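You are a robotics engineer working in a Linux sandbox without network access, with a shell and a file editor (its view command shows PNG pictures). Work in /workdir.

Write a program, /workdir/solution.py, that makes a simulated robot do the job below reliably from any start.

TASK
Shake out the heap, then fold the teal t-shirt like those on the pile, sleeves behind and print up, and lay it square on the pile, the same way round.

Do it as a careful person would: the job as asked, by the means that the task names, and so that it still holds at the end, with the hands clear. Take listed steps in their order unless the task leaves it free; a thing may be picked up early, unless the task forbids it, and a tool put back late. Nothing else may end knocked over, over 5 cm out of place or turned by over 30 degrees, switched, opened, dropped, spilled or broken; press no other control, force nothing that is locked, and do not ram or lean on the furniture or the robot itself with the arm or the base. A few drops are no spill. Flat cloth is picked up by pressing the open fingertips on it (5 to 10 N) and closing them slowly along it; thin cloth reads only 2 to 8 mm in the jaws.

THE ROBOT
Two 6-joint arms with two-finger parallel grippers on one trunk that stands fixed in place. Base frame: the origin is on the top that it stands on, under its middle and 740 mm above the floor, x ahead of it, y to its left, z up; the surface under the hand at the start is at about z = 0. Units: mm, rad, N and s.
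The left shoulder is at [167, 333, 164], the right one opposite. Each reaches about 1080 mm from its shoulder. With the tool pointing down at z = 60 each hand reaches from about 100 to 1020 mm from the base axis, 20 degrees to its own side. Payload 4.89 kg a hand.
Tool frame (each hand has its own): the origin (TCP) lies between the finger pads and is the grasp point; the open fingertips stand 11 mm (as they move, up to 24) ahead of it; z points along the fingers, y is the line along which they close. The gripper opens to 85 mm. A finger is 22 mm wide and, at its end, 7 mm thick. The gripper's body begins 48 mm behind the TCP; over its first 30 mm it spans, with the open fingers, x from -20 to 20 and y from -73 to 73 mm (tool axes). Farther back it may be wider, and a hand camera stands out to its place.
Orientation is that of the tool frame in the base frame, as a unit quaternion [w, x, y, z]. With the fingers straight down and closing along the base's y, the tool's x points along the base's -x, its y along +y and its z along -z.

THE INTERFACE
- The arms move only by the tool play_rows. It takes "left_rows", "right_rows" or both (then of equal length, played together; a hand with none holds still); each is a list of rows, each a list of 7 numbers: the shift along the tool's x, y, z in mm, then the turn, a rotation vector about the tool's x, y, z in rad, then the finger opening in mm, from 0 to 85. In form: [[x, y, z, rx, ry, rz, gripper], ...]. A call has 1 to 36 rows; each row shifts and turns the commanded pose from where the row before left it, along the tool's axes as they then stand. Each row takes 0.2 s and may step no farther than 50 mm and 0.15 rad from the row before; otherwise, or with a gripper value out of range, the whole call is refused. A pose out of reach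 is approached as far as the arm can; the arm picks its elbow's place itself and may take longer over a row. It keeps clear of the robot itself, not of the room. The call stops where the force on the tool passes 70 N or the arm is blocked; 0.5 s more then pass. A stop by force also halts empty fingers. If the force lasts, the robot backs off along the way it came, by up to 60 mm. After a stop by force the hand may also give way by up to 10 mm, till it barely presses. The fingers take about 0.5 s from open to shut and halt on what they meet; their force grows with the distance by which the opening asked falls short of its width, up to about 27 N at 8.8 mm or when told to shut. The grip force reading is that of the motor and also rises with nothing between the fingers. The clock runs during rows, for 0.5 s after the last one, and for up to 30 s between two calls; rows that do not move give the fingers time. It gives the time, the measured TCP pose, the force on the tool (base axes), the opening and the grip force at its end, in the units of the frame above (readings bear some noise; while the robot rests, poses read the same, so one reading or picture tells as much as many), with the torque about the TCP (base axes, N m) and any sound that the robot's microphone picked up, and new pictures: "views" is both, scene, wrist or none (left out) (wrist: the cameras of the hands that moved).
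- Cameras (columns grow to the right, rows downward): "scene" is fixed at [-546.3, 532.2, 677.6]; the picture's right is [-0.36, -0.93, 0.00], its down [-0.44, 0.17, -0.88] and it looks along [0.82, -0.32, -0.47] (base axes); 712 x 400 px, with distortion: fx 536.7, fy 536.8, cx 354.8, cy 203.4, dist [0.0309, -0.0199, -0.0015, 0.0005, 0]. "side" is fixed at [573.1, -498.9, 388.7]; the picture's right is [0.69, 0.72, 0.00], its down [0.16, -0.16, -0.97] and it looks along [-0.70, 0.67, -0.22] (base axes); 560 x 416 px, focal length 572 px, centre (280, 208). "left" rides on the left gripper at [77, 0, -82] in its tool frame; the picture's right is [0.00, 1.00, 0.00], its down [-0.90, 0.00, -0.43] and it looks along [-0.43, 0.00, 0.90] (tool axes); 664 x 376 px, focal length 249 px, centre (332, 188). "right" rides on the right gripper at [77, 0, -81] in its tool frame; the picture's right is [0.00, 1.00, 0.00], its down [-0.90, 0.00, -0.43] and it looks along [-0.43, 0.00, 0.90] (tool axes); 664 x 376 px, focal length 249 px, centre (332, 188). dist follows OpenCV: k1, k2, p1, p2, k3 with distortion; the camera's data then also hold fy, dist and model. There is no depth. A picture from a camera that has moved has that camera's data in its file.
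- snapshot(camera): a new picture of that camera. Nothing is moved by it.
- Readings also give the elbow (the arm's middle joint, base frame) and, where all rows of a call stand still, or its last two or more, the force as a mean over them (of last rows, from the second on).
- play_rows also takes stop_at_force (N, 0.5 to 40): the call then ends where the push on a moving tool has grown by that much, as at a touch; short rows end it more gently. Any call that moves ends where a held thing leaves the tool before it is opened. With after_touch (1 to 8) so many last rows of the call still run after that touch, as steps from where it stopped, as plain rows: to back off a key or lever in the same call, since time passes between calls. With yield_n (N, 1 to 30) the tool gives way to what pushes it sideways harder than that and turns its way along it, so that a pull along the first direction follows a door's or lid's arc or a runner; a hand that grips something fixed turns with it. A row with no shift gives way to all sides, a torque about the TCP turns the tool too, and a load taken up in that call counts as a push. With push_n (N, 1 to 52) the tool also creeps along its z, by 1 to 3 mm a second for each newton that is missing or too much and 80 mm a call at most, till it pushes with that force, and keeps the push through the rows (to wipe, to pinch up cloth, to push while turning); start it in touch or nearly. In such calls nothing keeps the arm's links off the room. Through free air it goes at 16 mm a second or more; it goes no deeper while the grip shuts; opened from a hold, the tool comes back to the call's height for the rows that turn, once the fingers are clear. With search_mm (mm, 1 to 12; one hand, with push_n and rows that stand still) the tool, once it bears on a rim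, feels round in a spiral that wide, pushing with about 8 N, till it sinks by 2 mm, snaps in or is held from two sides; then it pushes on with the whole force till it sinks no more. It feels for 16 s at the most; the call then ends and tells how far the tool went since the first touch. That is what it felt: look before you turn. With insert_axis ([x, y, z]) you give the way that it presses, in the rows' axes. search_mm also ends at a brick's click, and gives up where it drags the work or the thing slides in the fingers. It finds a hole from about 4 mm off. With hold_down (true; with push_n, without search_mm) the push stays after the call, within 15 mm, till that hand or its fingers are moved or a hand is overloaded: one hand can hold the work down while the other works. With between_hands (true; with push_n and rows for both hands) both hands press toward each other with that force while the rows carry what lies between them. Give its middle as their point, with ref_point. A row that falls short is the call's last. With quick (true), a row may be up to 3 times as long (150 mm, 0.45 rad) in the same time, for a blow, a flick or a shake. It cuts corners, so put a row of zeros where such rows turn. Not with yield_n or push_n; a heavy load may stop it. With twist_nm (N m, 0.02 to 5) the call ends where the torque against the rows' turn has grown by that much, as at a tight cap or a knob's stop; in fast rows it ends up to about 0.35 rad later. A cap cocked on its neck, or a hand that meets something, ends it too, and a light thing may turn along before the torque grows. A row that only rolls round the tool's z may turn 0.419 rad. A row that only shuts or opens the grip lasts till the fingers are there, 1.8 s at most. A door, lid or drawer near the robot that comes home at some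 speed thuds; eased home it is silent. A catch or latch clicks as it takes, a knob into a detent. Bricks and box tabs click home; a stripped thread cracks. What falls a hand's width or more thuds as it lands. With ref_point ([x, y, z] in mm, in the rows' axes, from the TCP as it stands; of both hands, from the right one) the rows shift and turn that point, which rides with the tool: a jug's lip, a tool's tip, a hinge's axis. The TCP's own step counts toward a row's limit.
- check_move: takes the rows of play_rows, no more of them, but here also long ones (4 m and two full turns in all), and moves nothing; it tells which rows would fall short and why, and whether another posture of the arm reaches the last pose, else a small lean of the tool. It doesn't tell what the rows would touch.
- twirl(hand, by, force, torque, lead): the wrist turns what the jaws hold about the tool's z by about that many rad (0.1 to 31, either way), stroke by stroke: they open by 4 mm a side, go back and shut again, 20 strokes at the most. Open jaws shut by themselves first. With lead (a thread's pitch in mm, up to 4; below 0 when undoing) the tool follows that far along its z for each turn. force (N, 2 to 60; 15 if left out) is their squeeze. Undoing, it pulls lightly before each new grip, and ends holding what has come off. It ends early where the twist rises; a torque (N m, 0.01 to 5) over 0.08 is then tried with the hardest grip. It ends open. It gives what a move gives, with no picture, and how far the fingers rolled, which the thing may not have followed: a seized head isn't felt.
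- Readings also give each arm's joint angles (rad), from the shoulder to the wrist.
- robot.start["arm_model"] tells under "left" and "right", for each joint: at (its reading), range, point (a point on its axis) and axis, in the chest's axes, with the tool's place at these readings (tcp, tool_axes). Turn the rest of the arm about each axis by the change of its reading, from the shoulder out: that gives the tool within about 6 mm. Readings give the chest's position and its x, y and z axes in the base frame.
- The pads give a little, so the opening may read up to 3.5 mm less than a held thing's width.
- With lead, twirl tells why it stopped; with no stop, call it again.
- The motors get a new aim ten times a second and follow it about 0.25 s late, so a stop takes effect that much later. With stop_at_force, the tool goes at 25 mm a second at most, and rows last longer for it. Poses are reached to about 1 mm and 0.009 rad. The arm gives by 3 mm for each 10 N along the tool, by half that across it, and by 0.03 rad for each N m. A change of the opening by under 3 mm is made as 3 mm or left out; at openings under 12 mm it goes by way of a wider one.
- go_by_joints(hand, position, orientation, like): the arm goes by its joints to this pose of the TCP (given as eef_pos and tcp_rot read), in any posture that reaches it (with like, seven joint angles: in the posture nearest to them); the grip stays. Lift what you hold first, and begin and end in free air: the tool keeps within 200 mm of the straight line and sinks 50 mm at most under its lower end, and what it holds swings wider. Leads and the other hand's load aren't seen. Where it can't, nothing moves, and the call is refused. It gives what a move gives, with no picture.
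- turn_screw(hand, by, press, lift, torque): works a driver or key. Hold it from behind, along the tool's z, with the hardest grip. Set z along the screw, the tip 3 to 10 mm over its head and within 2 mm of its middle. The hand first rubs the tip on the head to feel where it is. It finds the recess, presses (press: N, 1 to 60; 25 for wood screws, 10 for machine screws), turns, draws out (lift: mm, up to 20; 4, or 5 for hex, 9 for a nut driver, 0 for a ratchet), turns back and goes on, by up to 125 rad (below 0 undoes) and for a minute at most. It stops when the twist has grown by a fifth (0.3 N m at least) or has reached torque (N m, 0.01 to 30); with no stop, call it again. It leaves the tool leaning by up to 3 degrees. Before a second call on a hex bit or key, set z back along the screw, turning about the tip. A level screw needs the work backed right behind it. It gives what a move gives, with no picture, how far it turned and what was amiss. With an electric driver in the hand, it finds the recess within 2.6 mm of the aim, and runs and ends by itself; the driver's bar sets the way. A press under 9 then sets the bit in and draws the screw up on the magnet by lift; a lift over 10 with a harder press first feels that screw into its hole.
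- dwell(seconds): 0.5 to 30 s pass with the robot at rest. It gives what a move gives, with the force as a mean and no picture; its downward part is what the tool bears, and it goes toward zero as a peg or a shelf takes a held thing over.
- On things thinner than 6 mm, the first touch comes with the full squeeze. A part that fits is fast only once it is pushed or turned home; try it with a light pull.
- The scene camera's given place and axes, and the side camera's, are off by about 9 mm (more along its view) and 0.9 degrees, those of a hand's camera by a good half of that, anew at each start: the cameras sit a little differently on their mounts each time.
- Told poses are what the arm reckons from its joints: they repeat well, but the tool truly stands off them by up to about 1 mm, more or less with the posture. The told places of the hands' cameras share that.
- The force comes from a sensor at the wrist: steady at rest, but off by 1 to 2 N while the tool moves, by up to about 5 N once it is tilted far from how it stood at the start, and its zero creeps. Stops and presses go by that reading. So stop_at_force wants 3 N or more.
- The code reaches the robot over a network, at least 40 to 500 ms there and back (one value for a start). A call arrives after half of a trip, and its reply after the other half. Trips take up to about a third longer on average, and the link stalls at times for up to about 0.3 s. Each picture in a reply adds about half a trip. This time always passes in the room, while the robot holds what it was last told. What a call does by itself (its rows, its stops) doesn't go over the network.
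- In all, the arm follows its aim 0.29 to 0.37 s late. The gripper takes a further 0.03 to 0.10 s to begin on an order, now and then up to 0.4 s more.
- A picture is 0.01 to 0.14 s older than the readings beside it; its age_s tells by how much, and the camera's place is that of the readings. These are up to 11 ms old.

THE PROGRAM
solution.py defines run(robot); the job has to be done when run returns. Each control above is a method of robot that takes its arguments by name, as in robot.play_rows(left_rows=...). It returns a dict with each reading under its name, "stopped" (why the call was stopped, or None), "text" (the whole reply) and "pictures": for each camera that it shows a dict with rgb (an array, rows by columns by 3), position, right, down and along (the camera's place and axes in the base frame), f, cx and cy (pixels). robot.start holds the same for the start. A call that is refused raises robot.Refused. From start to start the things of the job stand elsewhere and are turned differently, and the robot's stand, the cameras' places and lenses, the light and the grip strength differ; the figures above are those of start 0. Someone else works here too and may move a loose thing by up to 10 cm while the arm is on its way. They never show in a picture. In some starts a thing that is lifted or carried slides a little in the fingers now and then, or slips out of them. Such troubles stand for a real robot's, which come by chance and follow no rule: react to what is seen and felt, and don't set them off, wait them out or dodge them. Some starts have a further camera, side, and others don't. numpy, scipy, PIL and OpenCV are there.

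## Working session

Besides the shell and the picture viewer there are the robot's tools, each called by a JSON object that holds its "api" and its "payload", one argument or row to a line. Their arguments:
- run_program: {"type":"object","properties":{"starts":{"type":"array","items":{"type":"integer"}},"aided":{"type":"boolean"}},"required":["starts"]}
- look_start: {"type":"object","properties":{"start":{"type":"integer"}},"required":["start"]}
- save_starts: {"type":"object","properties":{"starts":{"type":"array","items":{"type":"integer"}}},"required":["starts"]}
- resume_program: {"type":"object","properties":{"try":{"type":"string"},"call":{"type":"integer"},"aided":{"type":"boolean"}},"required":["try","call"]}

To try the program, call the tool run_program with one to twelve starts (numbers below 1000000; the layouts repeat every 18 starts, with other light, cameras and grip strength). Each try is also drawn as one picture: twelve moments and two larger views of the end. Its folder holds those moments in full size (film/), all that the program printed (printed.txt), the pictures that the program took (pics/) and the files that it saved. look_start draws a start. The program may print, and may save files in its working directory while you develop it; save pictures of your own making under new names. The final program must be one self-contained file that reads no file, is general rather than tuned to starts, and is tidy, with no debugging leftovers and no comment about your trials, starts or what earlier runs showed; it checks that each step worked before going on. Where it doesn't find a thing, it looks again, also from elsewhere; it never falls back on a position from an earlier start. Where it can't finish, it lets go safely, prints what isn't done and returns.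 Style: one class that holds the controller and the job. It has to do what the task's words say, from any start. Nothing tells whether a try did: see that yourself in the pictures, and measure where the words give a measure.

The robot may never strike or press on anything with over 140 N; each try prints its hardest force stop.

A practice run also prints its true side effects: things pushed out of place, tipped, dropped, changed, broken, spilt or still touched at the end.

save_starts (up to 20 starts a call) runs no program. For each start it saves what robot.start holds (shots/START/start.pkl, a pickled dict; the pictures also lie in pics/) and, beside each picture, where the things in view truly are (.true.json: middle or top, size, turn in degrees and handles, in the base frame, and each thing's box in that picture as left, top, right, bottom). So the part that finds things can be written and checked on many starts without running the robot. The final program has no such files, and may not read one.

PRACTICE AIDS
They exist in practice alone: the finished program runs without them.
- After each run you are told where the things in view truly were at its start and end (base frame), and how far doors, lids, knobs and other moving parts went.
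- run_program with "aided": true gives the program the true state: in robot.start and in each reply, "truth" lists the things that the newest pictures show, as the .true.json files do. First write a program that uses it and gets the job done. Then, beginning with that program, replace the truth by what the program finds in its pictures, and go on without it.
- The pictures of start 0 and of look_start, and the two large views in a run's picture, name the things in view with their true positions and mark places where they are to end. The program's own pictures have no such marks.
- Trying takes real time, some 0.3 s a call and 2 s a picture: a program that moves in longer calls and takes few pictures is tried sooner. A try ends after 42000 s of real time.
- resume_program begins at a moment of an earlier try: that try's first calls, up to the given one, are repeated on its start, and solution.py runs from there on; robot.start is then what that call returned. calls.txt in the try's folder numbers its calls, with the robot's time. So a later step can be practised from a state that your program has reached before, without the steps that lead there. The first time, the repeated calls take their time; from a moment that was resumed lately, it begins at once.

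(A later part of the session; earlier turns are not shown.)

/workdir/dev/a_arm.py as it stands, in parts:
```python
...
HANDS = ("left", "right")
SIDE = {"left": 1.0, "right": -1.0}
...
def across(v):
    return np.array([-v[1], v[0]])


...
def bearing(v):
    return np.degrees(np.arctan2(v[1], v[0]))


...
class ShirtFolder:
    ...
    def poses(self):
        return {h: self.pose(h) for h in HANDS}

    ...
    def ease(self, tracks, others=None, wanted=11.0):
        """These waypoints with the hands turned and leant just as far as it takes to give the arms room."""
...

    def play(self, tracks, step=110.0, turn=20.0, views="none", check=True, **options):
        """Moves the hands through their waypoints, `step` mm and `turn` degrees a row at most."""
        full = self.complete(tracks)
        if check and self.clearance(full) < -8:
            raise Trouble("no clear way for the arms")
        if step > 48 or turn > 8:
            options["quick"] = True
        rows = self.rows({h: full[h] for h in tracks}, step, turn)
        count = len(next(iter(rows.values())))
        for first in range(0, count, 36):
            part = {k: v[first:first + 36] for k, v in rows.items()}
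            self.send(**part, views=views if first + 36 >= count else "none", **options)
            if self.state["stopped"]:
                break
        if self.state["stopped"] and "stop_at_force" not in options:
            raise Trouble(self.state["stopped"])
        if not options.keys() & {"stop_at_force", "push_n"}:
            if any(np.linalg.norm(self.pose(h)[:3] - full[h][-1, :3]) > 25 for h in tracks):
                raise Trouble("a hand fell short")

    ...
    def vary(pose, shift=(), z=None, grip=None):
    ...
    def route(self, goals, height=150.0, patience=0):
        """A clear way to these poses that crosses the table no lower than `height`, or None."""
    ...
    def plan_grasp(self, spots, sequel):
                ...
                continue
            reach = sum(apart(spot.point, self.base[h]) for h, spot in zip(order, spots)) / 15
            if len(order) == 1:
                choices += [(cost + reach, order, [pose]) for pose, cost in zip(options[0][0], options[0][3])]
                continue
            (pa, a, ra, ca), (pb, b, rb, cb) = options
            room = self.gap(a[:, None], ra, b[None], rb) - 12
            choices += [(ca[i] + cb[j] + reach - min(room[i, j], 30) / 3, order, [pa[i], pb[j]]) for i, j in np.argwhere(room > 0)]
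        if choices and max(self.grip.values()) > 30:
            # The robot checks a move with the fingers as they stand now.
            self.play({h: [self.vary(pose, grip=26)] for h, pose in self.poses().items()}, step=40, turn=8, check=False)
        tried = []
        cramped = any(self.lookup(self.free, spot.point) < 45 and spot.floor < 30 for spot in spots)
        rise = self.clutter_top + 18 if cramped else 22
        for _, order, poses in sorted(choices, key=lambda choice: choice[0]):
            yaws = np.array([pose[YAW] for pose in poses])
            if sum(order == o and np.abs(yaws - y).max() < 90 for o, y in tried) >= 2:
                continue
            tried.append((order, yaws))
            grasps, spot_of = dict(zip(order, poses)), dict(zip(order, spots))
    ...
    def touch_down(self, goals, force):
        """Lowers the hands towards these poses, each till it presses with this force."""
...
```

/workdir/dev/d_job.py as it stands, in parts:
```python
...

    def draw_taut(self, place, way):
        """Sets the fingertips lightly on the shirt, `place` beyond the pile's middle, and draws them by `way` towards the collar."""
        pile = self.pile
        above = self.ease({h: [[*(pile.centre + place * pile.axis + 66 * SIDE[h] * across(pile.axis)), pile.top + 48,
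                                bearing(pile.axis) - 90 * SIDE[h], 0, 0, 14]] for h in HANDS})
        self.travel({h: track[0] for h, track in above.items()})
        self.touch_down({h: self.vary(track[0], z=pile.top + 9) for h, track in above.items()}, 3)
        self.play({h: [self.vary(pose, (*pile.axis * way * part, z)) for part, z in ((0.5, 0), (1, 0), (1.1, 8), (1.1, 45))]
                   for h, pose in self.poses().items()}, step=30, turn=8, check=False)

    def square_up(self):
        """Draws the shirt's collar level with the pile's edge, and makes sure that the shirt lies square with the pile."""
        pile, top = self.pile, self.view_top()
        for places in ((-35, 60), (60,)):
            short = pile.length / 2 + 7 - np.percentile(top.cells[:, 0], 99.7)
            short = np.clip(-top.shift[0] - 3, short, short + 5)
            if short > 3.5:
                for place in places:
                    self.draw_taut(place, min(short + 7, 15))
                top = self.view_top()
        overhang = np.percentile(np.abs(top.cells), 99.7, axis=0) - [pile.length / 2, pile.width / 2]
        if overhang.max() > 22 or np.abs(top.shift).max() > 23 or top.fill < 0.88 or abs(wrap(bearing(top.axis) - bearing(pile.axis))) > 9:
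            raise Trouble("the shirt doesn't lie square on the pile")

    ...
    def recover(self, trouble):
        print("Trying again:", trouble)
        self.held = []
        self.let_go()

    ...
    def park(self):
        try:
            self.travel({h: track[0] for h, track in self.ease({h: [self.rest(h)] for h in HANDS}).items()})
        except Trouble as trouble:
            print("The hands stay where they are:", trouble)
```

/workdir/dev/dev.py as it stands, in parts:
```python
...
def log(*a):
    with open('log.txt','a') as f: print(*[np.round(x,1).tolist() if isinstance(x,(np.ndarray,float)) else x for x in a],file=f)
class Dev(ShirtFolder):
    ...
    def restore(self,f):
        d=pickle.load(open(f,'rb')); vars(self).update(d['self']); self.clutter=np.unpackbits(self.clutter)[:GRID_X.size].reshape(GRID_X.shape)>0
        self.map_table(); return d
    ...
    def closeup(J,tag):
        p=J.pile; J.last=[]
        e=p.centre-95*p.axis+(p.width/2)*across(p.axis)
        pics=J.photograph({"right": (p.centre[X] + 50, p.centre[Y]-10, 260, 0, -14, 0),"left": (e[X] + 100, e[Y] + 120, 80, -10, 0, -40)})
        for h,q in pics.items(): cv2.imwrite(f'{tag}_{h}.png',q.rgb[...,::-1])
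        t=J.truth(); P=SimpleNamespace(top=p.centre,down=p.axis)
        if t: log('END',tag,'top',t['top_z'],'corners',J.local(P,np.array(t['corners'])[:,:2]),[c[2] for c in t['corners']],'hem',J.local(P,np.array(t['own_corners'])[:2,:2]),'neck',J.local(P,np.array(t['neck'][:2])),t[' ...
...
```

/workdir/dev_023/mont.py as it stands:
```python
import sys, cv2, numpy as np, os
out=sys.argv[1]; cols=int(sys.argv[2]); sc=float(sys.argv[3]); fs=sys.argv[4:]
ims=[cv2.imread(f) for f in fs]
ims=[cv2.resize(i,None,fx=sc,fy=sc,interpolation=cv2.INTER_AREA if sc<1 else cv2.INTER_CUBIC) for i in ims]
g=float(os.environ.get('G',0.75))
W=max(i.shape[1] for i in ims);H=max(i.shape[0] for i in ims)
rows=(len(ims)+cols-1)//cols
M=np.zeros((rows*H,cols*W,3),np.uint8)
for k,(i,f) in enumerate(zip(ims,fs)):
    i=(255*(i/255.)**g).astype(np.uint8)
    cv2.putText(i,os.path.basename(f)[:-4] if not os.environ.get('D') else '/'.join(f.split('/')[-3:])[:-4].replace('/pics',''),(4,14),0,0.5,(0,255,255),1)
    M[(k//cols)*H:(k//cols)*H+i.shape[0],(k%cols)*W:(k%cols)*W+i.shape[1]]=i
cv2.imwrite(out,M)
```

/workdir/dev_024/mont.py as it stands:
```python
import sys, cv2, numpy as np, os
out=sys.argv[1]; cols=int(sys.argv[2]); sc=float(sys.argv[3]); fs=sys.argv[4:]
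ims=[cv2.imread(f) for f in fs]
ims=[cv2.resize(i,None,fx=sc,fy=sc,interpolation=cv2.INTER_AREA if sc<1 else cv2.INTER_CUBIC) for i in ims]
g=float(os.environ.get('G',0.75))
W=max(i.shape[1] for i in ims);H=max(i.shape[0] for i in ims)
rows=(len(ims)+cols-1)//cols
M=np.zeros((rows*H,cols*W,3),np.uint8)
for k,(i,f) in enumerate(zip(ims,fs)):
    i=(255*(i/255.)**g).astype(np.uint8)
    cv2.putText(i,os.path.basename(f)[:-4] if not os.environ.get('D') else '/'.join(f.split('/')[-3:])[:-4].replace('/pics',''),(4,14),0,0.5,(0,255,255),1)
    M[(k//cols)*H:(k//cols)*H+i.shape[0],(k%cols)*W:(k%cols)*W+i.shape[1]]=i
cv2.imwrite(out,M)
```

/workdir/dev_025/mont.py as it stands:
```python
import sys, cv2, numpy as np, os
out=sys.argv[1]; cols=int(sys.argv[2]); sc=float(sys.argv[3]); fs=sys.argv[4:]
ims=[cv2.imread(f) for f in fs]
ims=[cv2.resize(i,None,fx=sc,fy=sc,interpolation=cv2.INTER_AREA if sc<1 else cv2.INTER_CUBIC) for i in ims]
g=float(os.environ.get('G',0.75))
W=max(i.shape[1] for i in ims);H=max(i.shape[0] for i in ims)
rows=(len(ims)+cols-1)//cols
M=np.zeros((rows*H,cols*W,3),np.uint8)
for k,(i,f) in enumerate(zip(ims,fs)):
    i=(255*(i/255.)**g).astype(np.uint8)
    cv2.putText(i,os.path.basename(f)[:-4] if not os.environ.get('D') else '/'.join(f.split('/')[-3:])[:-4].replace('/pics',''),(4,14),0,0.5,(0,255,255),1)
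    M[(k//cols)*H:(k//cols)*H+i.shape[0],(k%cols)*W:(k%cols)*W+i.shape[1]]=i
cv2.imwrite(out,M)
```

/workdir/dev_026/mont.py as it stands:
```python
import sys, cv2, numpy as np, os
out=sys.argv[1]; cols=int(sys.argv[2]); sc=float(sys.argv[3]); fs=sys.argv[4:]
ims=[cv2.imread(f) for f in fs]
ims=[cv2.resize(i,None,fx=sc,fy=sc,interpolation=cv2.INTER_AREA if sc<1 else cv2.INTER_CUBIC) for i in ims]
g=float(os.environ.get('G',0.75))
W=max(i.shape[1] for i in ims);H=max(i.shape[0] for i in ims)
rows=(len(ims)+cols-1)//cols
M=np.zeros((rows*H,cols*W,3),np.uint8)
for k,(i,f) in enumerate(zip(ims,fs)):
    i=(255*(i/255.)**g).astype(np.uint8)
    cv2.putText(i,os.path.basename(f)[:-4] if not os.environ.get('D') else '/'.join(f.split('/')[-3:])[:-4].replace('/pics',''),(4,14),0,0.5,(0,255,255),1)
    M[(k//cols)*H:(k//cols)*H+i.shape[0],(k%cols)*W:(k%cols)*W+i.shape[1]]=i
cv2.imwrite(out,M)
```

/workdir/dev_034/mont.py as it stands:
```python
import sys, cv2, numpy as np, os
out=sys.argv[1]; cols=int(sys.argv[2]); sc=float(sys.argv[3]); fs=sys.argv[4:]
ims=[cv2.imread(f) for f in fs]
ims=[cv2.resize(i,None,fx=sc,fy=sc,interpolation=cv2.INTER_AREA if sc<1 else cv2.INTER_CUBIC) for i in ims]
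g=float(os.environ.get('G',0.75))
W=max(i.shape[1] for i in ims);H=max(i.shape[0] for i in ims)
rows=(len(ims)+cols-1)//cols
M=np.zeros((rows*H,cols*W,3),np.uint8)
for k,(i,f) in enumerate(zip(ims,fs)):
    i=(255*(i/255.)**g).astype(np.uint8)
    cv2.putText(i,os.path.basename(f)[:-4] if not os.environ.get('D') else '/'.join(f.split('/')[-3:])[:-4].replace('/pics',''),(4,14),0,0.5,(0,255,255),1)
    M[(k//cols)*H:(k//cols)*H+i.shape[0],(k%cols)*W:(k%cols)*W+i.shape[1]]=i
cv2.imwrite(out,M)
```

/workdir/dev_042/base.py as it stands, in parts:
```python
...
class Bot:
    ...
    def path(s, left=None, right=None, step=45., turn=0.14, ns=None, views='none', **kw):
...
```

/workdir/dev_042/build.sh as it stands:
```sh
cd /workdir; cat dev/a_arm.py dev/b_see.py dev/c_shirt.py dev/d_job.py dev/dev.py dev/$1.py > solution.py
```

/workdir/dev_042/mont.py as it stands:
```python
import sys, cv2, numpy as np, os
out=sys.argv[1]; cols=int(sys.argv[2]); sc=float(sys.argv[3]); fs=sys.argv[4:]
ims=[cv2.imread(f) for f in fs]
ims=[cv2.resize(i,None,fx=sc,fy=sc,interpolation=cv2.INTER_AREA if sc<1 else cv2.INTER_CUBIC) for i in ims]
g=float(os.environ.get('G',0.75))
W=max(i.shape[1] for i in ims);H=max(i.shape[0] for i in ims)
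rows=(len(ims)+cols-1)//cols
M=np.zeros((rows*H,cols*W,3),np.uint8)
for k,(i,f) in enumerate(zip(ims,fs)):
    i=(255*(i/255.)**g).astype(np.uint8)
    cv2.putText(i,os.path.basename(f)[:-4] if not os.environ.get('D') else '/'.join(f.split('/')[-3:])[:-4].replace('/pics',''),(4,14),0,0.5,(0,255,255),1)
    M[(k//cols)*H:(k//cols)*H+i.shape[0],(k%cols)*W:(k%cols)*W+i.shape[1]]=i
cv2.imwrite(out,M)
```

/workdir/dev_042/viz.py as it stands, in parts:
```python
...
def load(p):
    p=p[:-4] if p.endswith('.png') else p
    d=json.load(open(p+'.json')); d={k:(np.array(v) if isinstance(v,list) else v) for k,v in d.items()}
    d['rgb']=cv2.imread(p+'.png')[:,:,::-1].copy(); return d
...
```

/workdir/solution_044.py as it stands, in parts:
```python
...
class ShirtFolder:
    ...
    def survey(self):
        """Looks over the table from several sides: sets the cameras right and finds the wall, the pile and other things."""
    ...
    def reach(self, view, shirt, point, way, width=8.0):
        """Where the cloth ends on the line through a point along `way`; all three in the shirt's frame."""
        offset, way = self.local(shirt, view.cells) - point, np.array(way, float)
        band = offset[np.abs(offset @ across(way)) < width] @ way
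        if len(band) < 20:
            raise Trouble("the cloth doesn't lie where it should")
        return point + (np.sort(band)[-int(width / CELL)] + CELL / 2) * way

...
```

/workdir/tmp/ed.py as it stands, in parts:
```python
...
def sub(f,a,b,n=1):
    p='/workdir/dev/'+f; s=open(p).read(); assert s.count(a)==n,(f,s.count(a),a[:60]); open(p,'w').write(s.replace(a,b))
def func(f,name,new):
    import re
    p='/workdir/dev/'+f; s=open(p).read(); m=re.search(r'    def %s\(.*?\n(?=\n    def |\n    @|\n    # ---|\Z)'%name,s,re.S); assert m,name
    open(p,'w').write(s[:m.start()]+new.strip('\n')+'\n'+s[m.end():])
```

View /workdir/tmp/m.png

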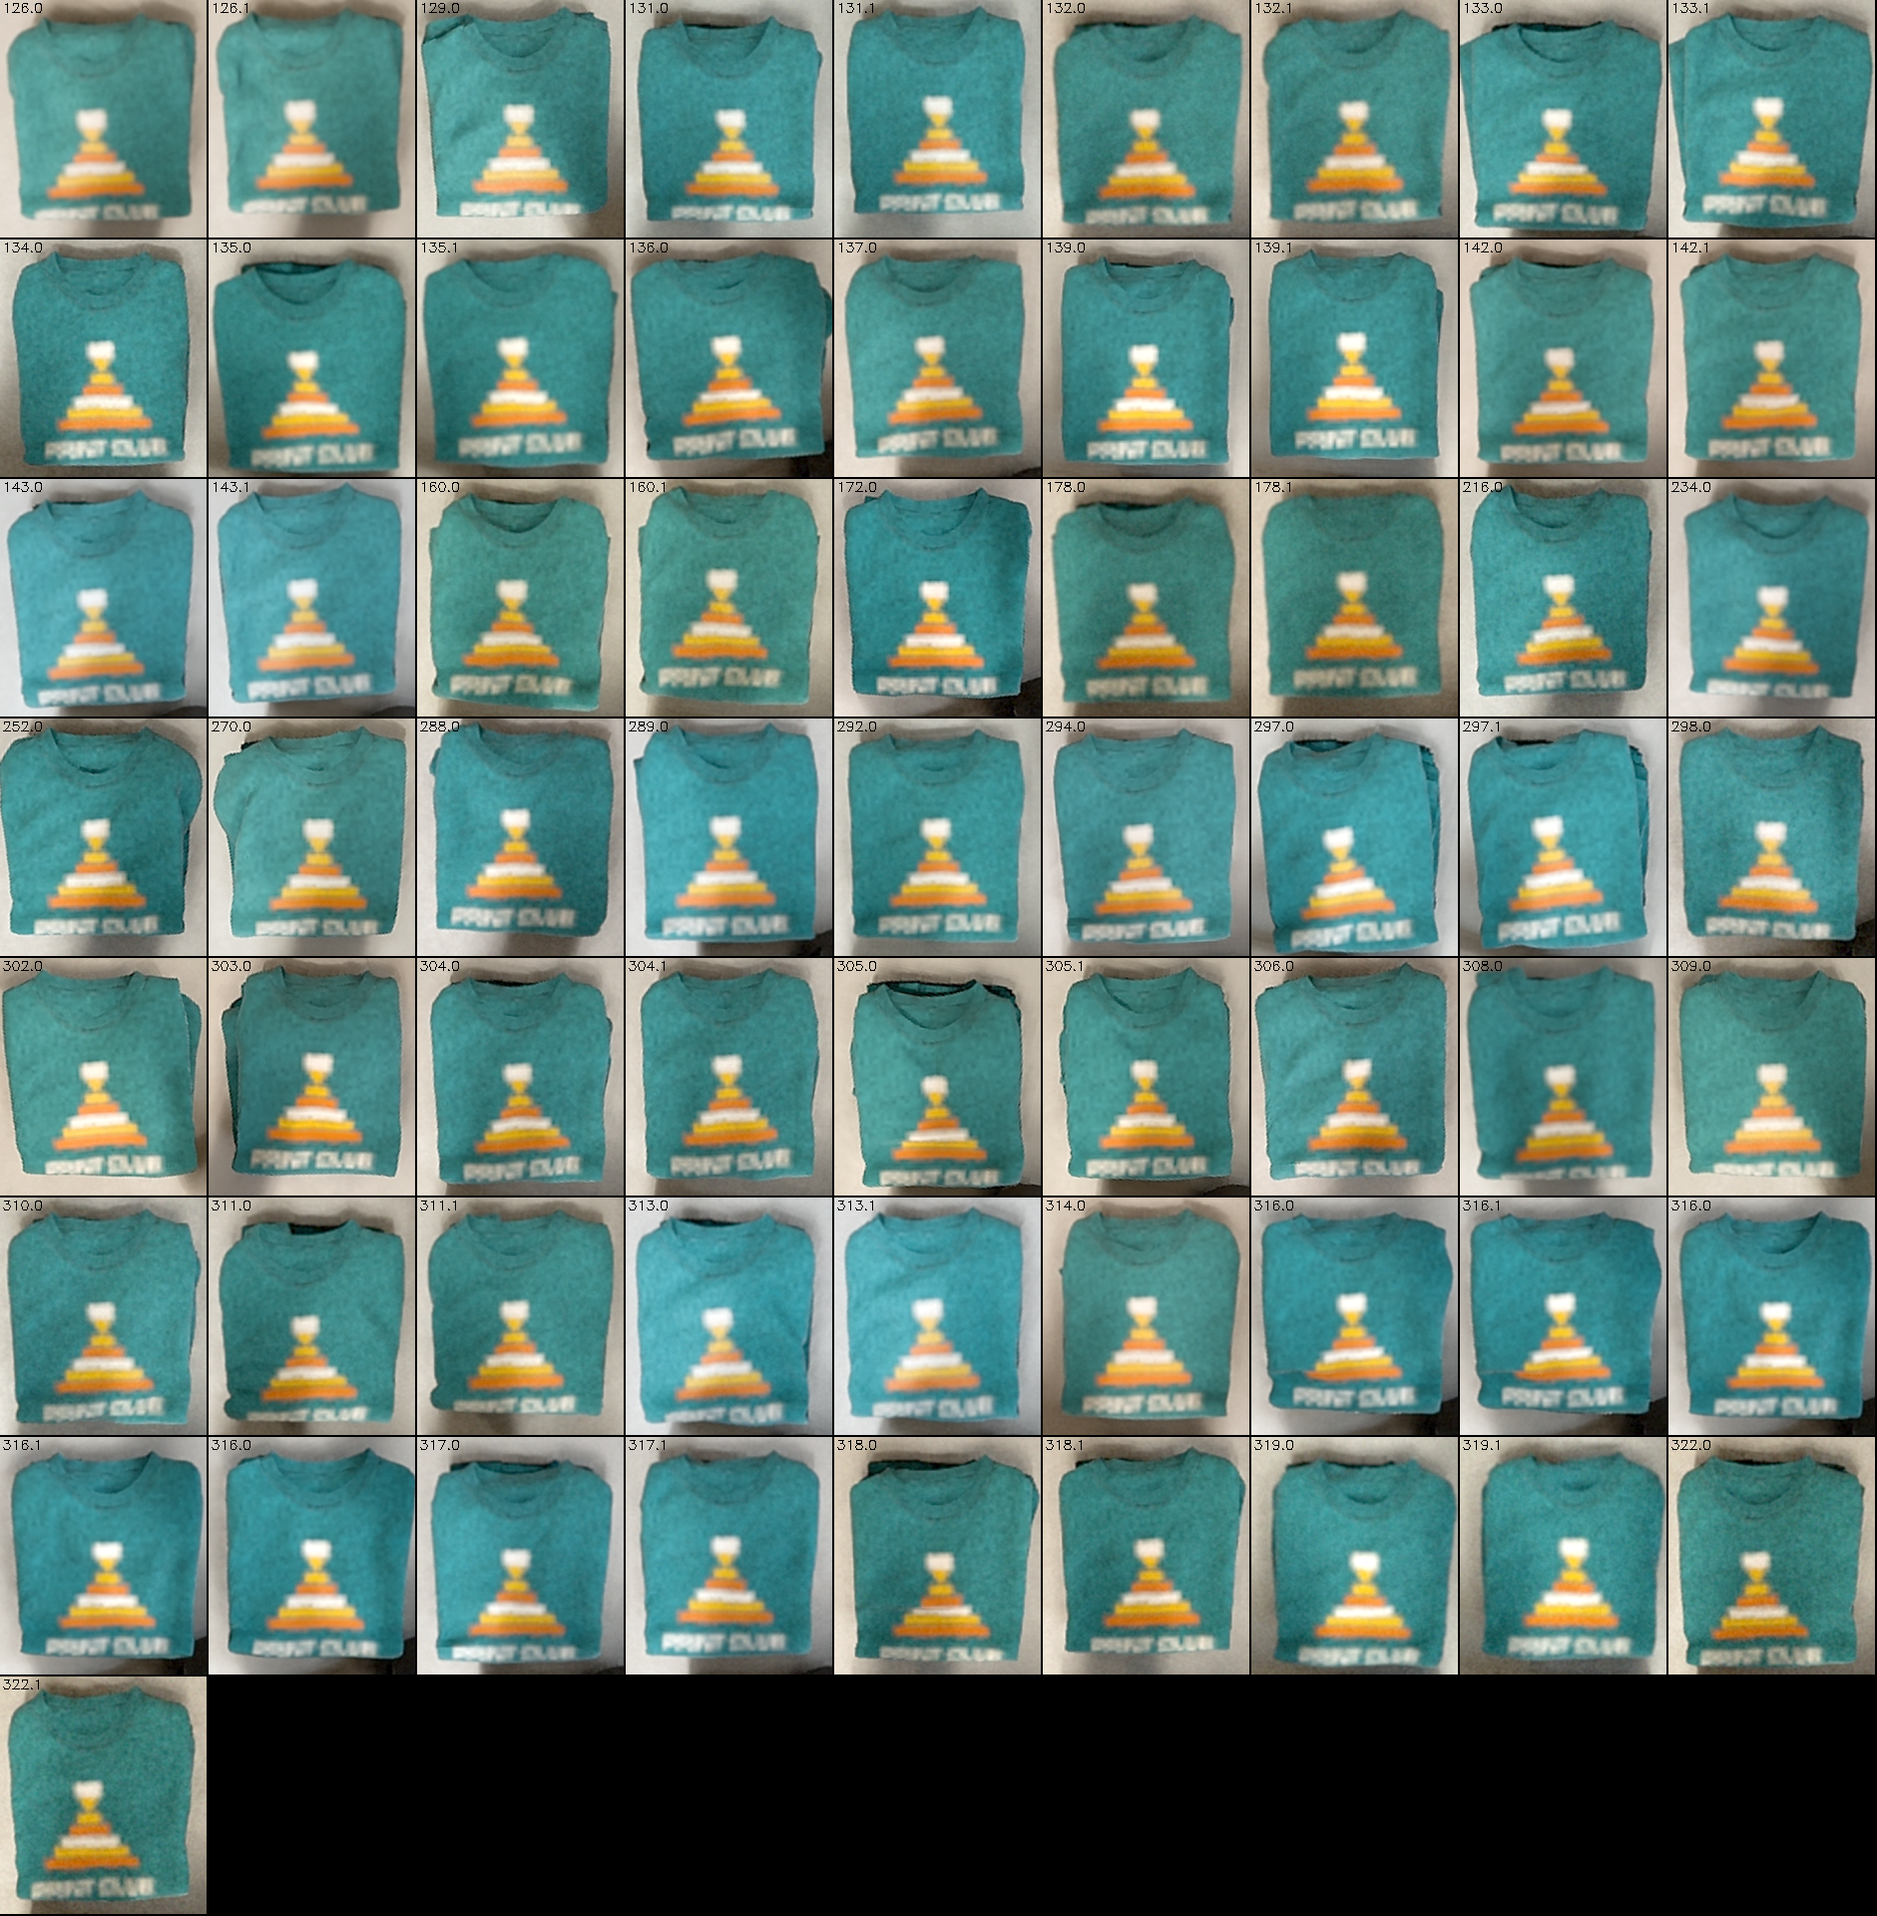

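```bash
cd /workdir/tmp; python3 - <<'E'
import pickle,numpy as np
out=pickle.load(open('placings.pkl','rb')); R=[]
for s,k,im,p,w,*_ in out:
    c=w-w.mean(0); 
    # print frame: mirror symmetry search
    best=None
    for a in np.radians(np.arange(-10,10.1,.5)):
        q=c@np.array([[np.cos(a),-np.sin(a)],[np.sin(a),np.cos(a)]]); A={tuple(x) for x in np.round(q/2).astype(int)}; B={(x,-y) for x,y in A}
        sc=len(A&B)/len(A)
        if best is None or sc>best[0]: best=(sc,np.degrees(a),np.ptp(np.percentile(q[:,0],(1,99))),np.ptp(np.percentile(q[:,1],(1,99))))
    R.append((s,k,len(w)*.64,*best,best[2]/best[3]))
for r in sorted(R,key=lambda r:r[3])[:12]: print(r[0],r[1],np.round(r[2:],2))
print(np.percentile([r[2:] for r in R],(0,10,50,90,100),axis=0).round(2))
E
```

```text
133 0 [ 3.33184e+03  9.00000e-01 -1.00000e+00  7.56200e+01  1.02480e+02
  7.40000e-01]
135 0 [3.47904e+03 9.10000e-01 3.00000e+00 7.71000e+01 1.02840e+02 7.50000e-01]
135 1 [3.52896e+03 9.20000e-01 3.00000e+00 7.90000e+01 1.00940e+02 7.80000e-01]
305 0 [3.27104e+03 9.20000e-01 2.00000e+00 7.72000e+01 1.00020e+02 7.70000e-01]
136 0 [3.69536e+03 9.20000e-01 3.00000e+00 7.82800e+01 1.03750e+02 7.50000e-01]
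126 0 [3.31648e+03 9.30000e-01 3.50000e+00 7.41600e+01 1.02030e+02 7.30000e-01]
160 1 [ 3.60896e+03  9.30000e-01 -1.00000e+00  7.88100e+01  1.00820e+02
  7.80000e-01]
126 1 [3.30112e+03 9.40000e-01 3.00000e+00 7.42900e+01 1.02130e+02 7.30000e-01]
318 0 [ 3.77216e+03  9.40000e-01 -5.00000e-01  7.58200e+01  1.02360e+02
  7.40000e-01]
142 1 [3.6128e+03 9.4000e-01 2.0000e+00 7.7940e+01 1.0118e+02 7.7000e-01]
297 0 [3.35104e+03 9.40000e-01 7.00000e+00 7.71000e+01 9.89000e+01 7.80000e-01]
216 0 [3.62944e+03 9.40000e-01 5.00000e+00 7.90400e+01 1.00270e+02 7.90000e-01]
[[ 3.22112e+03  9.00000e-01 -3.00000e+00  7.41600e+01  9.84300e+01
   7.30000e-01]
 [ 3.31514e+03  9.40000e-01 -1.00000e+00  7.66700e+01  9.93300e+01
   7.50000e-01]
 [ 3.53088e+03  9.50000e-01  1.50000e+00  7.84700e+01  1.01030e+02
   7.80000e-01]
 [ 3.74086e+03  9.60000e-01  4.00000e+00  8.07800e+01  1.03250e+02
   8.00000e-01]
 [ 3.99488e+03  9.80000e-01  7.00000e+00  8.55700e+01  1.04810e+02
   8.50000e-01]]
```

```bash
cd /workdir; cp -r dev dev_044; python3 - <<'E'
import sys; sys.path.insert(0,'/workdir/tmp')
from ed import *
sub('a_arm.py','''        if choices and max(self.grip.values()) > 30:
            # The robot checks a move with the fingers as they stand now.
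            self.play({h: [self.vary(pose, grip=26)] for h, pose in self.poses().items()}, step=40, turn=8, check=False)
''','''        if choices:
            self.narrow()
''')
sub('a_arm.py','''    def play(self, tracks,''','''    def narrow(self):
        """Brings the open fingers close together, as the robot checks a move with them as they stand."""
        if max(self.grip.values()) > 30:
            self.play({h: [self.vary(pose, grip=26)] for h, pose in self.poses().items()}, step=40, turn=8, check=False)

    def play(self, tracks,''')
func('d_job.py','draw_taut','''    def draw_taut(self, places, way):
        """Sets the fingertips lightly on the shirt and draws them by `way` towards the collar.

        They begin at the first of these places, counted from the pile's middle, that both hands can reach.
        """
        pile = self.pile
        self.narrow()
        for place in places:
            above = self.ease({h: [[*(pile.centre + place * pile.axis + 66 * SIDE[h] * across(pile.axis)), pile.top + 48,
                                    bearing(pile.axis) - 90 * SIDE[h], 0, 0, 14]] for h in HANDS})
            approach = self.route({h: track[0] for h, track in above.items()}, patience=40)
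            if approach:
                self.play({h: track + track[-1:] * 2 for h, track in approach.items()}, step=130, turn=24)
                self.touch_down({h: self.vary(track[0], z=pile.top + 9) for h, track in above.items()}, 3)
                self.play({h: [self.vary(pose, (*pile.axis * way * part, z)) for part, z in ((0.5, 0), (1, 0), (1.1, 8), (1.1, 45))]
                           for h, pose in self.poses().items()}, step=30, turn=8, check=False)
                return
''')
sub('d_job.py','''        for places in ((-35, 60), (60,)):
''','''        belly, chest = (-35, -15, 5), (60, 80)
        for strokes in ((belly, chest), (chest,)):
''')
sub('d_job.py','''                for place in places:
                    self.draw_taut(place, min(short + 7, 15))
''','''                try:
                    for places in strokes:
                        self.draw_taut(places, min(short + 7, 15))
                except Trouble as trouble:
                    self.recover(trouble)
''')
E
cat > dev/x9.py <<'E'
def run(robot):
    J=Dev(robot); J.restore('/workdir/runs/043_start298/look02.pkl'); pile=J.pile
    try:
        for n in ('find_pile','measure_clutter'): setattr(Dev,n,lambda *a:None)
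        J.survey(); J.closeup('a'); J.square_up(); J.closeup('b')
    except Exception: log(traceback.format_exc()); print('CRASH')
    J.park()
E
sh dev/build.sh x9; grep -n "def square_up" -A22 dev/d_job.py
```

```text
408:    def square_up(self):
409-        """Draws the shirt's collar level with the pile's edge, and makes sure that the shirt lies square with the pile."""
410-        pile, top = self.pile, self.view_top()
411-        belly, chest = (-35, -15, 5), (60, 80)
412-        for strokes in ((belly, chest), (chest,)):
413-            short = pile.length / 2 + 7 - np.percentile(top.cells[:, 0], 99.7)
414-            short = np.clip(-top.shift[0] - 3, short, short + 5)
415-            if short > 3.5:
416-                try:
417-                    for places in strokes:
418-                        self.draw_taut(places, min(short + 7, 15))
419-                except Trouble as trouble:
420-                    self.recover(trouble)
421-                top = self.view_top()
422-        overhang = np.percentile(np.abs(top.cells), 99.7, axis=0) - [pile.length / 2, pile.width / 2]
423-        if overhang.max() > 22 or np.abs(top.shift).max() > 23 or top.fill < 0.88 or abs(wrap(bearing(top.axis) - bearing(pile.axis))) > 9:
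424-            raise Trouble("the shirt doesn't lie square on the pile")
425-
426-    def clear_pile(self):
427-        """Draws the shirt off the pile if it lies there."""
428-        pile = self.pile
429-        for first in (-40, 10, -70):
430-            top = self.view_block(pile.centre)
```

{"api": "resume_program", "payload": {
  "try": "044_start316",
  "call": 195,
  "aided": true
}}

```text
start 316: the program ran to its end; ended at 396 s after 33 calls; force stops 0; side effects: none; picture: runs/045_start316/film.png
truly, at the start (base frame, mm): teal t-shirt middle [176.0, -10.0, 35.0], its own corners (two of the hem, then the upper outer ends) [[257.0, -15.0, 2.0], [181.0, -33.0, 1.0], [159.0, 88.0, 1.0], [237.0, -83.0, 3.0]], the middle of its top edge [85.0, 43.0, 2.0], 17% lying open; folded teal t-shirt middle [298.0, -344.0, 52.0], turned -114.0 degrees; folded teal t-shirt middle [305.0, -349.0, 31.0], turned -113.0 degrees; folded teal t-shirt middle [302.0, -339.0, 10.0], turned -115.0 degrees; washing tub middle [417.0, 449.0, 30.0], turned 10.0 degrees
truly, at the end (base frame, mm): teal t-shirt middle [303.0, -350.0, 75.0], its own corners (two of the hem, then the upper outer ends) [[412.0, -348.0, 68.0], [356.0, -440.0, 65.0], [361.0, -345.0, 69.0], [339.0, -403.0, 84.0]], the middle of its top edge [415.0, -390.0, 51.0], 27% lying open; folded teal t-shirt middle [297.0, -342.0, 52.0], turned -114.0 degrees; boxed spool middle [490.0, 800.0, 315.0], turned 0.0 degrees; boxed spool middle [405.0, 807.0, 315.0], turned 0.0 degrees; boxed spool middle [320.0, 803.0, 315.0], turned 0.0 degrees; washing tub middle [417.0, 449.0, 30.0], turned 10.0 degrees; folded teal t-shirt middle [305.0, -347.0, 31.0], turned -113.0 degrees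; folded teal t-shirt middle [300.0, -340.0, 10.0], turned -115.0 degrees; boxed spool middle [235.0, 804.0, 315.0], turned 0.0 degrees; boxed spool middle [660.0, 802.0, 315.0], turned 0.0 degrees
```

```bash
cd /workdir; grep -vE '^   T' runs/045_start316/log.txt | tail -40 | cut -c1-230; python3 dev/mont.py tmp/m.png 2 1.3 runs/045_start316/a_right.png runs/045_start316/a_left.png runs/045_start316/b_right.png runs/045_start316/b_left.png
```

```text
#2 t=345.7 w=2810  l:[380.1,280,490.6,0,-20.1,0.2] F[-0.1,0.5,-0.7] M[-0.06,0.03,-0.01] g85.0 r:[380.1,-149.9,490.2,0.1,-19.9,-0.1] F[0.4,-1.7,-1.1] M[0.18,0.09,-0.1] g84.7
#4 t=348.3 w=2812  l:[330.2,329.6,329.1,-79.9,-0.1,-0.2] F[0.2,0.4,0.7] M[-0.1,0.03,-0.01] g85.0 r:[430.1,-60,300.7,-100,-0.1,-0.1] F[0.6,-0.9,0.1] M[0.12,0.07,-0.01] g84.7
#6 t=350.9 w=2815  l:[479.9,199,401.1,-165.4,10.4,0.2] F[-0.1,0.4,0.9] M[-0.08,0.01,-0.01] g85.0 r:[480,-220.3,329.2,-150.1,0.1,0.0] F[0.6,0.4,-0.9] M[-0.07,0.09,-0.01] g84.7
#8 t=354.4 w=2818  l:[429.7,159.9,259,-99.9,-0.1,14.9] F[1.1,1.4,1.5] M[-0.25,0.17,0.01] g85.0 r:[359.2,-280.2,400.3,60,-0.1,0.2] F[1.1,-0.7,-0.3] M[0.11,0.15,-0.02] g84.7
#10 t=357.6 w=2821  l:[399.8,200,330.3,80.1,-0.1,-0.1] F[0.2,0.9,0.2] M[-0.13,0,-0.01] g85.0 r:[520.4,-130.4,298.9,165.1,-0.2,0.0] F[-0.2,-0.8,-0.3] M[0.09,-0.05,0.0] g84.7
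#12 t=360.9 w=2824  l:[449.7,300.2,489.7,-0,-9.1,0.1] F[-0.4,0.3,-0.5] M[-0.05,-0.05,0.0] g85.0 r:[449.5,-199.2,490.7,-0,-8.6,0.0] F[1.1,-0.3,-1.0] M[0.04,0.18,-0.05] g84.7
pile [298.3, -346.3] -23.6 230.0 202.9 58.6 wall 780.0 site [178.0, 128.0] -32.0 middle 49.7
#14 t=366.3 w=2831  l:[352.9,-96.6,81.5,-9.9,0.2,-40.2] F[-1.4,0.3,-0.9] M[-0.13,-0.16,0.2] g85.0 r:[347.3,-356.8,260.6,-0.1,-14,-0.1] F[0.9,-0.3,-0.5] M[0,0.15,-0.04] g84.7
END a top 102.0 corners [[103.3, -105.2], [107.8, 99.7], [-98.7, 98.0], [-105.8, -95.9]] [74.0, 87.0, 81.0, 80.0] hem [[99.8, 40.6], [80.1, -61.8]] neck [115.9, 6.1] 61.0
#16 t=368.9 w=2834  l:[413.5,-15.9,419.8,0.1,-18.1,-13.9] F[-0.6,0.4,-1.3] M[-0.11,0.01,0.03] g85.0 r:[413.5,-346.1,420,-0.1,-18.4,-0.1] F[0.6,-0.5,-0.7] M[0.01,0.12,-0.06] g84.7
placing rise 27.6 printed 1.00 fill 0.96 ext [-111.0, 117.0, -109.0, 107.0] mark [-44.1, 1.4] turn -2.7
dump 3 end
>> draw_taut
#17 t=370.8 w=2835  l:[413.6,-15.9,419.6,0,-18.1,-13.8] F[-0.7,0.4,-1.4] M[-0.11,0,0.03] g25.5 r:[413.6,-345.9,419.8,-0.1,-18.4,-0.1] F[0.6,-0.9,-0.7] M[0.06,0.12,-0.08] g25.5
#19 t=373.6 w=2838  l:[293,-273,107,-116.3,-1.5,-3.5] F[-0.1,0.5,0.6] M[-0.07,-0.01,0.0] g12.9 r:[241.2,-392.8,105.7,71.8,-6.3,-5.2] F[1.4,-0.5,0.7] M[0.07,0.18,-0.04] g15.7
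#20 t=376.2 w=2874 stopped in row 8 (left hand): the force  l:[292.7,-273,75.3,-116.3,-1.5,-3.5] F[-0.3,0.5,2.2] M[-0.11,0.08,-0.01] g12.9 r:[240.9,-393.1,74.3,71.7,-6.3,-5.2] F[0.7,-0.4,0.8] M[0.05,0.11,-0.04] g13.6
#21 t=377.4 w=2902 stopped in row 2 (right hand): the force l:[292.8,-272.1,75.8,-116.3,-1.5,-3.5] F[0,0.4,2.1] M[-0.1,-0.01,-0.01] g12.9 r:[240.6,-392.2,73,71.8,-6.2,-5.2] F[2,-1.5,2.7] M[0.23,0.17,-0.07] g13.6
#22 t=379.3 w=2938  l:[305.3,-277.4,120.3,-116.3,-1.4,-3.6] F[0,0.7,0.0] M[-0.11,0,0.0] g13.3 r:[252.4,-398.2,117,71.8,-6.3,-5.2] F[0.5,-0.5,0.2] M[0.04,0.07,-0.04] g13.6
>> draw_taut
#24 t=381.3 w=2946  l:[379.8,-309.9,106.4,-113.7,-0.1,0.2] F[0.2,0.9,0.3] M[-0.13,0.05,-0.01] g12.9 r:[326.6,-430.6,107.1,66.3,0.3,0.0] F[0.4,-0.6,-0.5] M[0.09,0.05,0.0] g13.6
#25 t=383.8 w=2988 stopped in row 8 (right hand): the force l:[379.8,-310.2,74.1,-113.7,-0.1,0.1] F[0.1,0.2,0.9] M[-0.06,0.01,-0.02] g13.3 r:[327.1,-430.8,75.2,66.3,0.1,0.1] F[0.4,-0.1,2.8] M[0.08,0.14,-0.02] g13.6
#26 t=385.2 w=3015 stopped in row 2 (left hand): the force  l:[379.8,-309.8,72,-113.3,-0,-0.4] F[0,0.4,2.3] M[-0.14,-0.03,-0.01] g13.3 r:[327,-430.8,75.6,66.3,0.3,0.0] F[0.9,0.2,2.2] M[0.02,0.15,-0.03] g13.6
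#27 t=387.0 w=3046  l:[392.3,-315.2,116.5,-113.2,-0.1,-0.3] F[0,0.5,-0.1] M[-0.07,-0.02,-0.03] g13.3 r:[339.7,-436.5,120.2,66.3,0.3,-0.1] F[0.9,-0.4,0.0] M[0.06,0.12,-0.04] g13.6
#29 t=389.9 w=3049  l:[414,-17.1,420.8,-0.2,-18,-13.8] F[-1,0.3,-1.4] M[-0.09,-0.05,0.03] g85.0 r:[413.8,-346.7,419.8,0,-18.2,0.1] F[0.9,-1.7,-1.5] M[0.19,0.18,-0.1] g84.7
placing rise 27.4 printed 1.06 fill 0.99 ext [-109.0, 122.0, -109.0, 106.0] mark [-34.5, 2.8] turn 0.4
dump 4 end
#31 t=392.6 w=3052  l:[351.9,-95.3,80.2,-9.9,0.1,-40.0] F[-1.6,0.3,-0.7] M[-0.13,-0.16,0.2] g85.0 r:[348.9,-356.7,259.7,-0.2,-14,0.0] F[0.4,-1.6,-0.8] M[0.21,0.09,-0.08] g84.7
END b top 97.0 corners [[114.0, -107.1], [116.0, 101.1], [-94.1, 100.0], [-101.3, -96.2]] [70.0, 77.0, 84.0, 83.0] hem [[104.9, 43.9], [90.3, -62.8]] neck [124.4, 6.6] 51.0
#33 t=395.5 w=3054  l:[420.5,439.2,380.5,0,0.1,-0.1] F[-0.4,0.4,0.2] M[-0.06,-0.05,0.0] g85.0 r:[419.9,-358.7,380.1,0.1,-0.2,-0.0] F[-0.1,-0.3,0.0] M[0.03,-0.02,-0.02] g84.7
```

```bash
cd /workdir && cat dev/final.sh && sh dev/final.sh && python3 -c "import solution; print('ok')" && wc -l solution.py && grep -n -i "truth\|pickle\|open(\|imwrite\|save" solution.py; diff solution.py solution_044.py
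```

```text
cd /workdir; cat dev/a_arm.py dev/b_see.py dev/c_shirt.py dev/d_job.py dev/z_run.py > solution.py
ok
1481 solution.py
252,256d251
<     def narrow(self):
<         """Brings the open fingers close together, as the robot checks a move with them as they stand."""
<         if max(self.grip.values()) > 30:
<             self.play({h: [self.vary(pose, grip=26)] for h, pose in self.poses().items()}, step=40, turn=8, check=False)
< 
400,401c395,397
<         if choices:
<             self.narrow()
---
>         if choices and max(self.grip.values()) > 30:
>             # The robot checks a move with the fingers as they stand now.
>             self.play({h: [self.vary(pose, grip=26)] for h, pose in self.poses().items()}, step=40, turn=8, check=False)
1393,1397c1389,1390
<     def draw_taut(self, places, way):
<         """Sets the fingertips lightly on the shirt and draws them by `way` towards the collar.
< 
<         They begin at the first of these places, counted from the pile's middle, that both hands can reach.
<         """
---
>     def draw_taut(self, place, way):
>         """Sets the fingertips lightly on the shirt, `place` beyond the pile's middle, and draws them by `way` towards the collar."""
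1399,1409c1392,1397
<         self.narrow()
<         for place in places:
<             above = self.ease({h: [[*(pile.centre + place * pile.axis + 66 * SIDE[h] * across(pile.axis)), pile.top + 48,
<                                     bearing(pile.axis) - 90 * SIDE[h], 0, 0, 14]] for h in HANDS})
<             approach = self.route({h: track[0] for h, track in above.items()}, patience=40)
<             if approach:
<                 self.play({h: track + track[-1:] * 2 for h, track in approach.items()}, step=130, turn=24)
<                 self.touch_down({h: self.vary(track[0], z=pile.top + 9) for h, track in above.items()}, 3)
<                 self.play({h: [self.vary(pose, (*pile.axis * way * part, z)) for part, z in ((0.5, 0), (1, 0), (1.1, 8), (1.1, 45))]
<                            for h, pose in self.poses().items()}, step=30, turn=8, check=False)
<                 return
---
>         above = self.ease({h: [[*(pile.centre + place * pile.axis + 66 * SIDE[h] * across(pile.axis)), pile.top + 48,
>                                 bearing(pile.axis) - 90 * SIDE[h], 0, 0, 14]] for h in HANDS})
>         self.travel({h: track[0] for h, track in above.items()})
>         self.touch_down({h: self.vary(track[0], z=pile.top + 9) for h, track in above.items()}, 3)
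>         self.play({h: [self.vary(pose, (*pile.axis * way * part, z)) for part, z in ((0.5, 0), (1, 0), (1.1, 8), (1.1, 45))]
>                    for h, pose in self.poses().items()}, step=30, turn=8, check=False)
1414,1415c1402
<         belly, chest = (-35, -15, 5), (60, 80)
<         for strokes in ((belly, chest), (chest,)):
---
>         for places in ((-35, 60), (60,)):
1419,1423c1406,1407
<                 try:
<                     for places in strokes:
<                         self.draw_taut(places, min(short + 7, 15))
<                 except Trouble as trouble:
<                     self.recover(trouble)
---
>                 for place in places:
>                     self.draw_taut(place, min(short + 7, 15))
```

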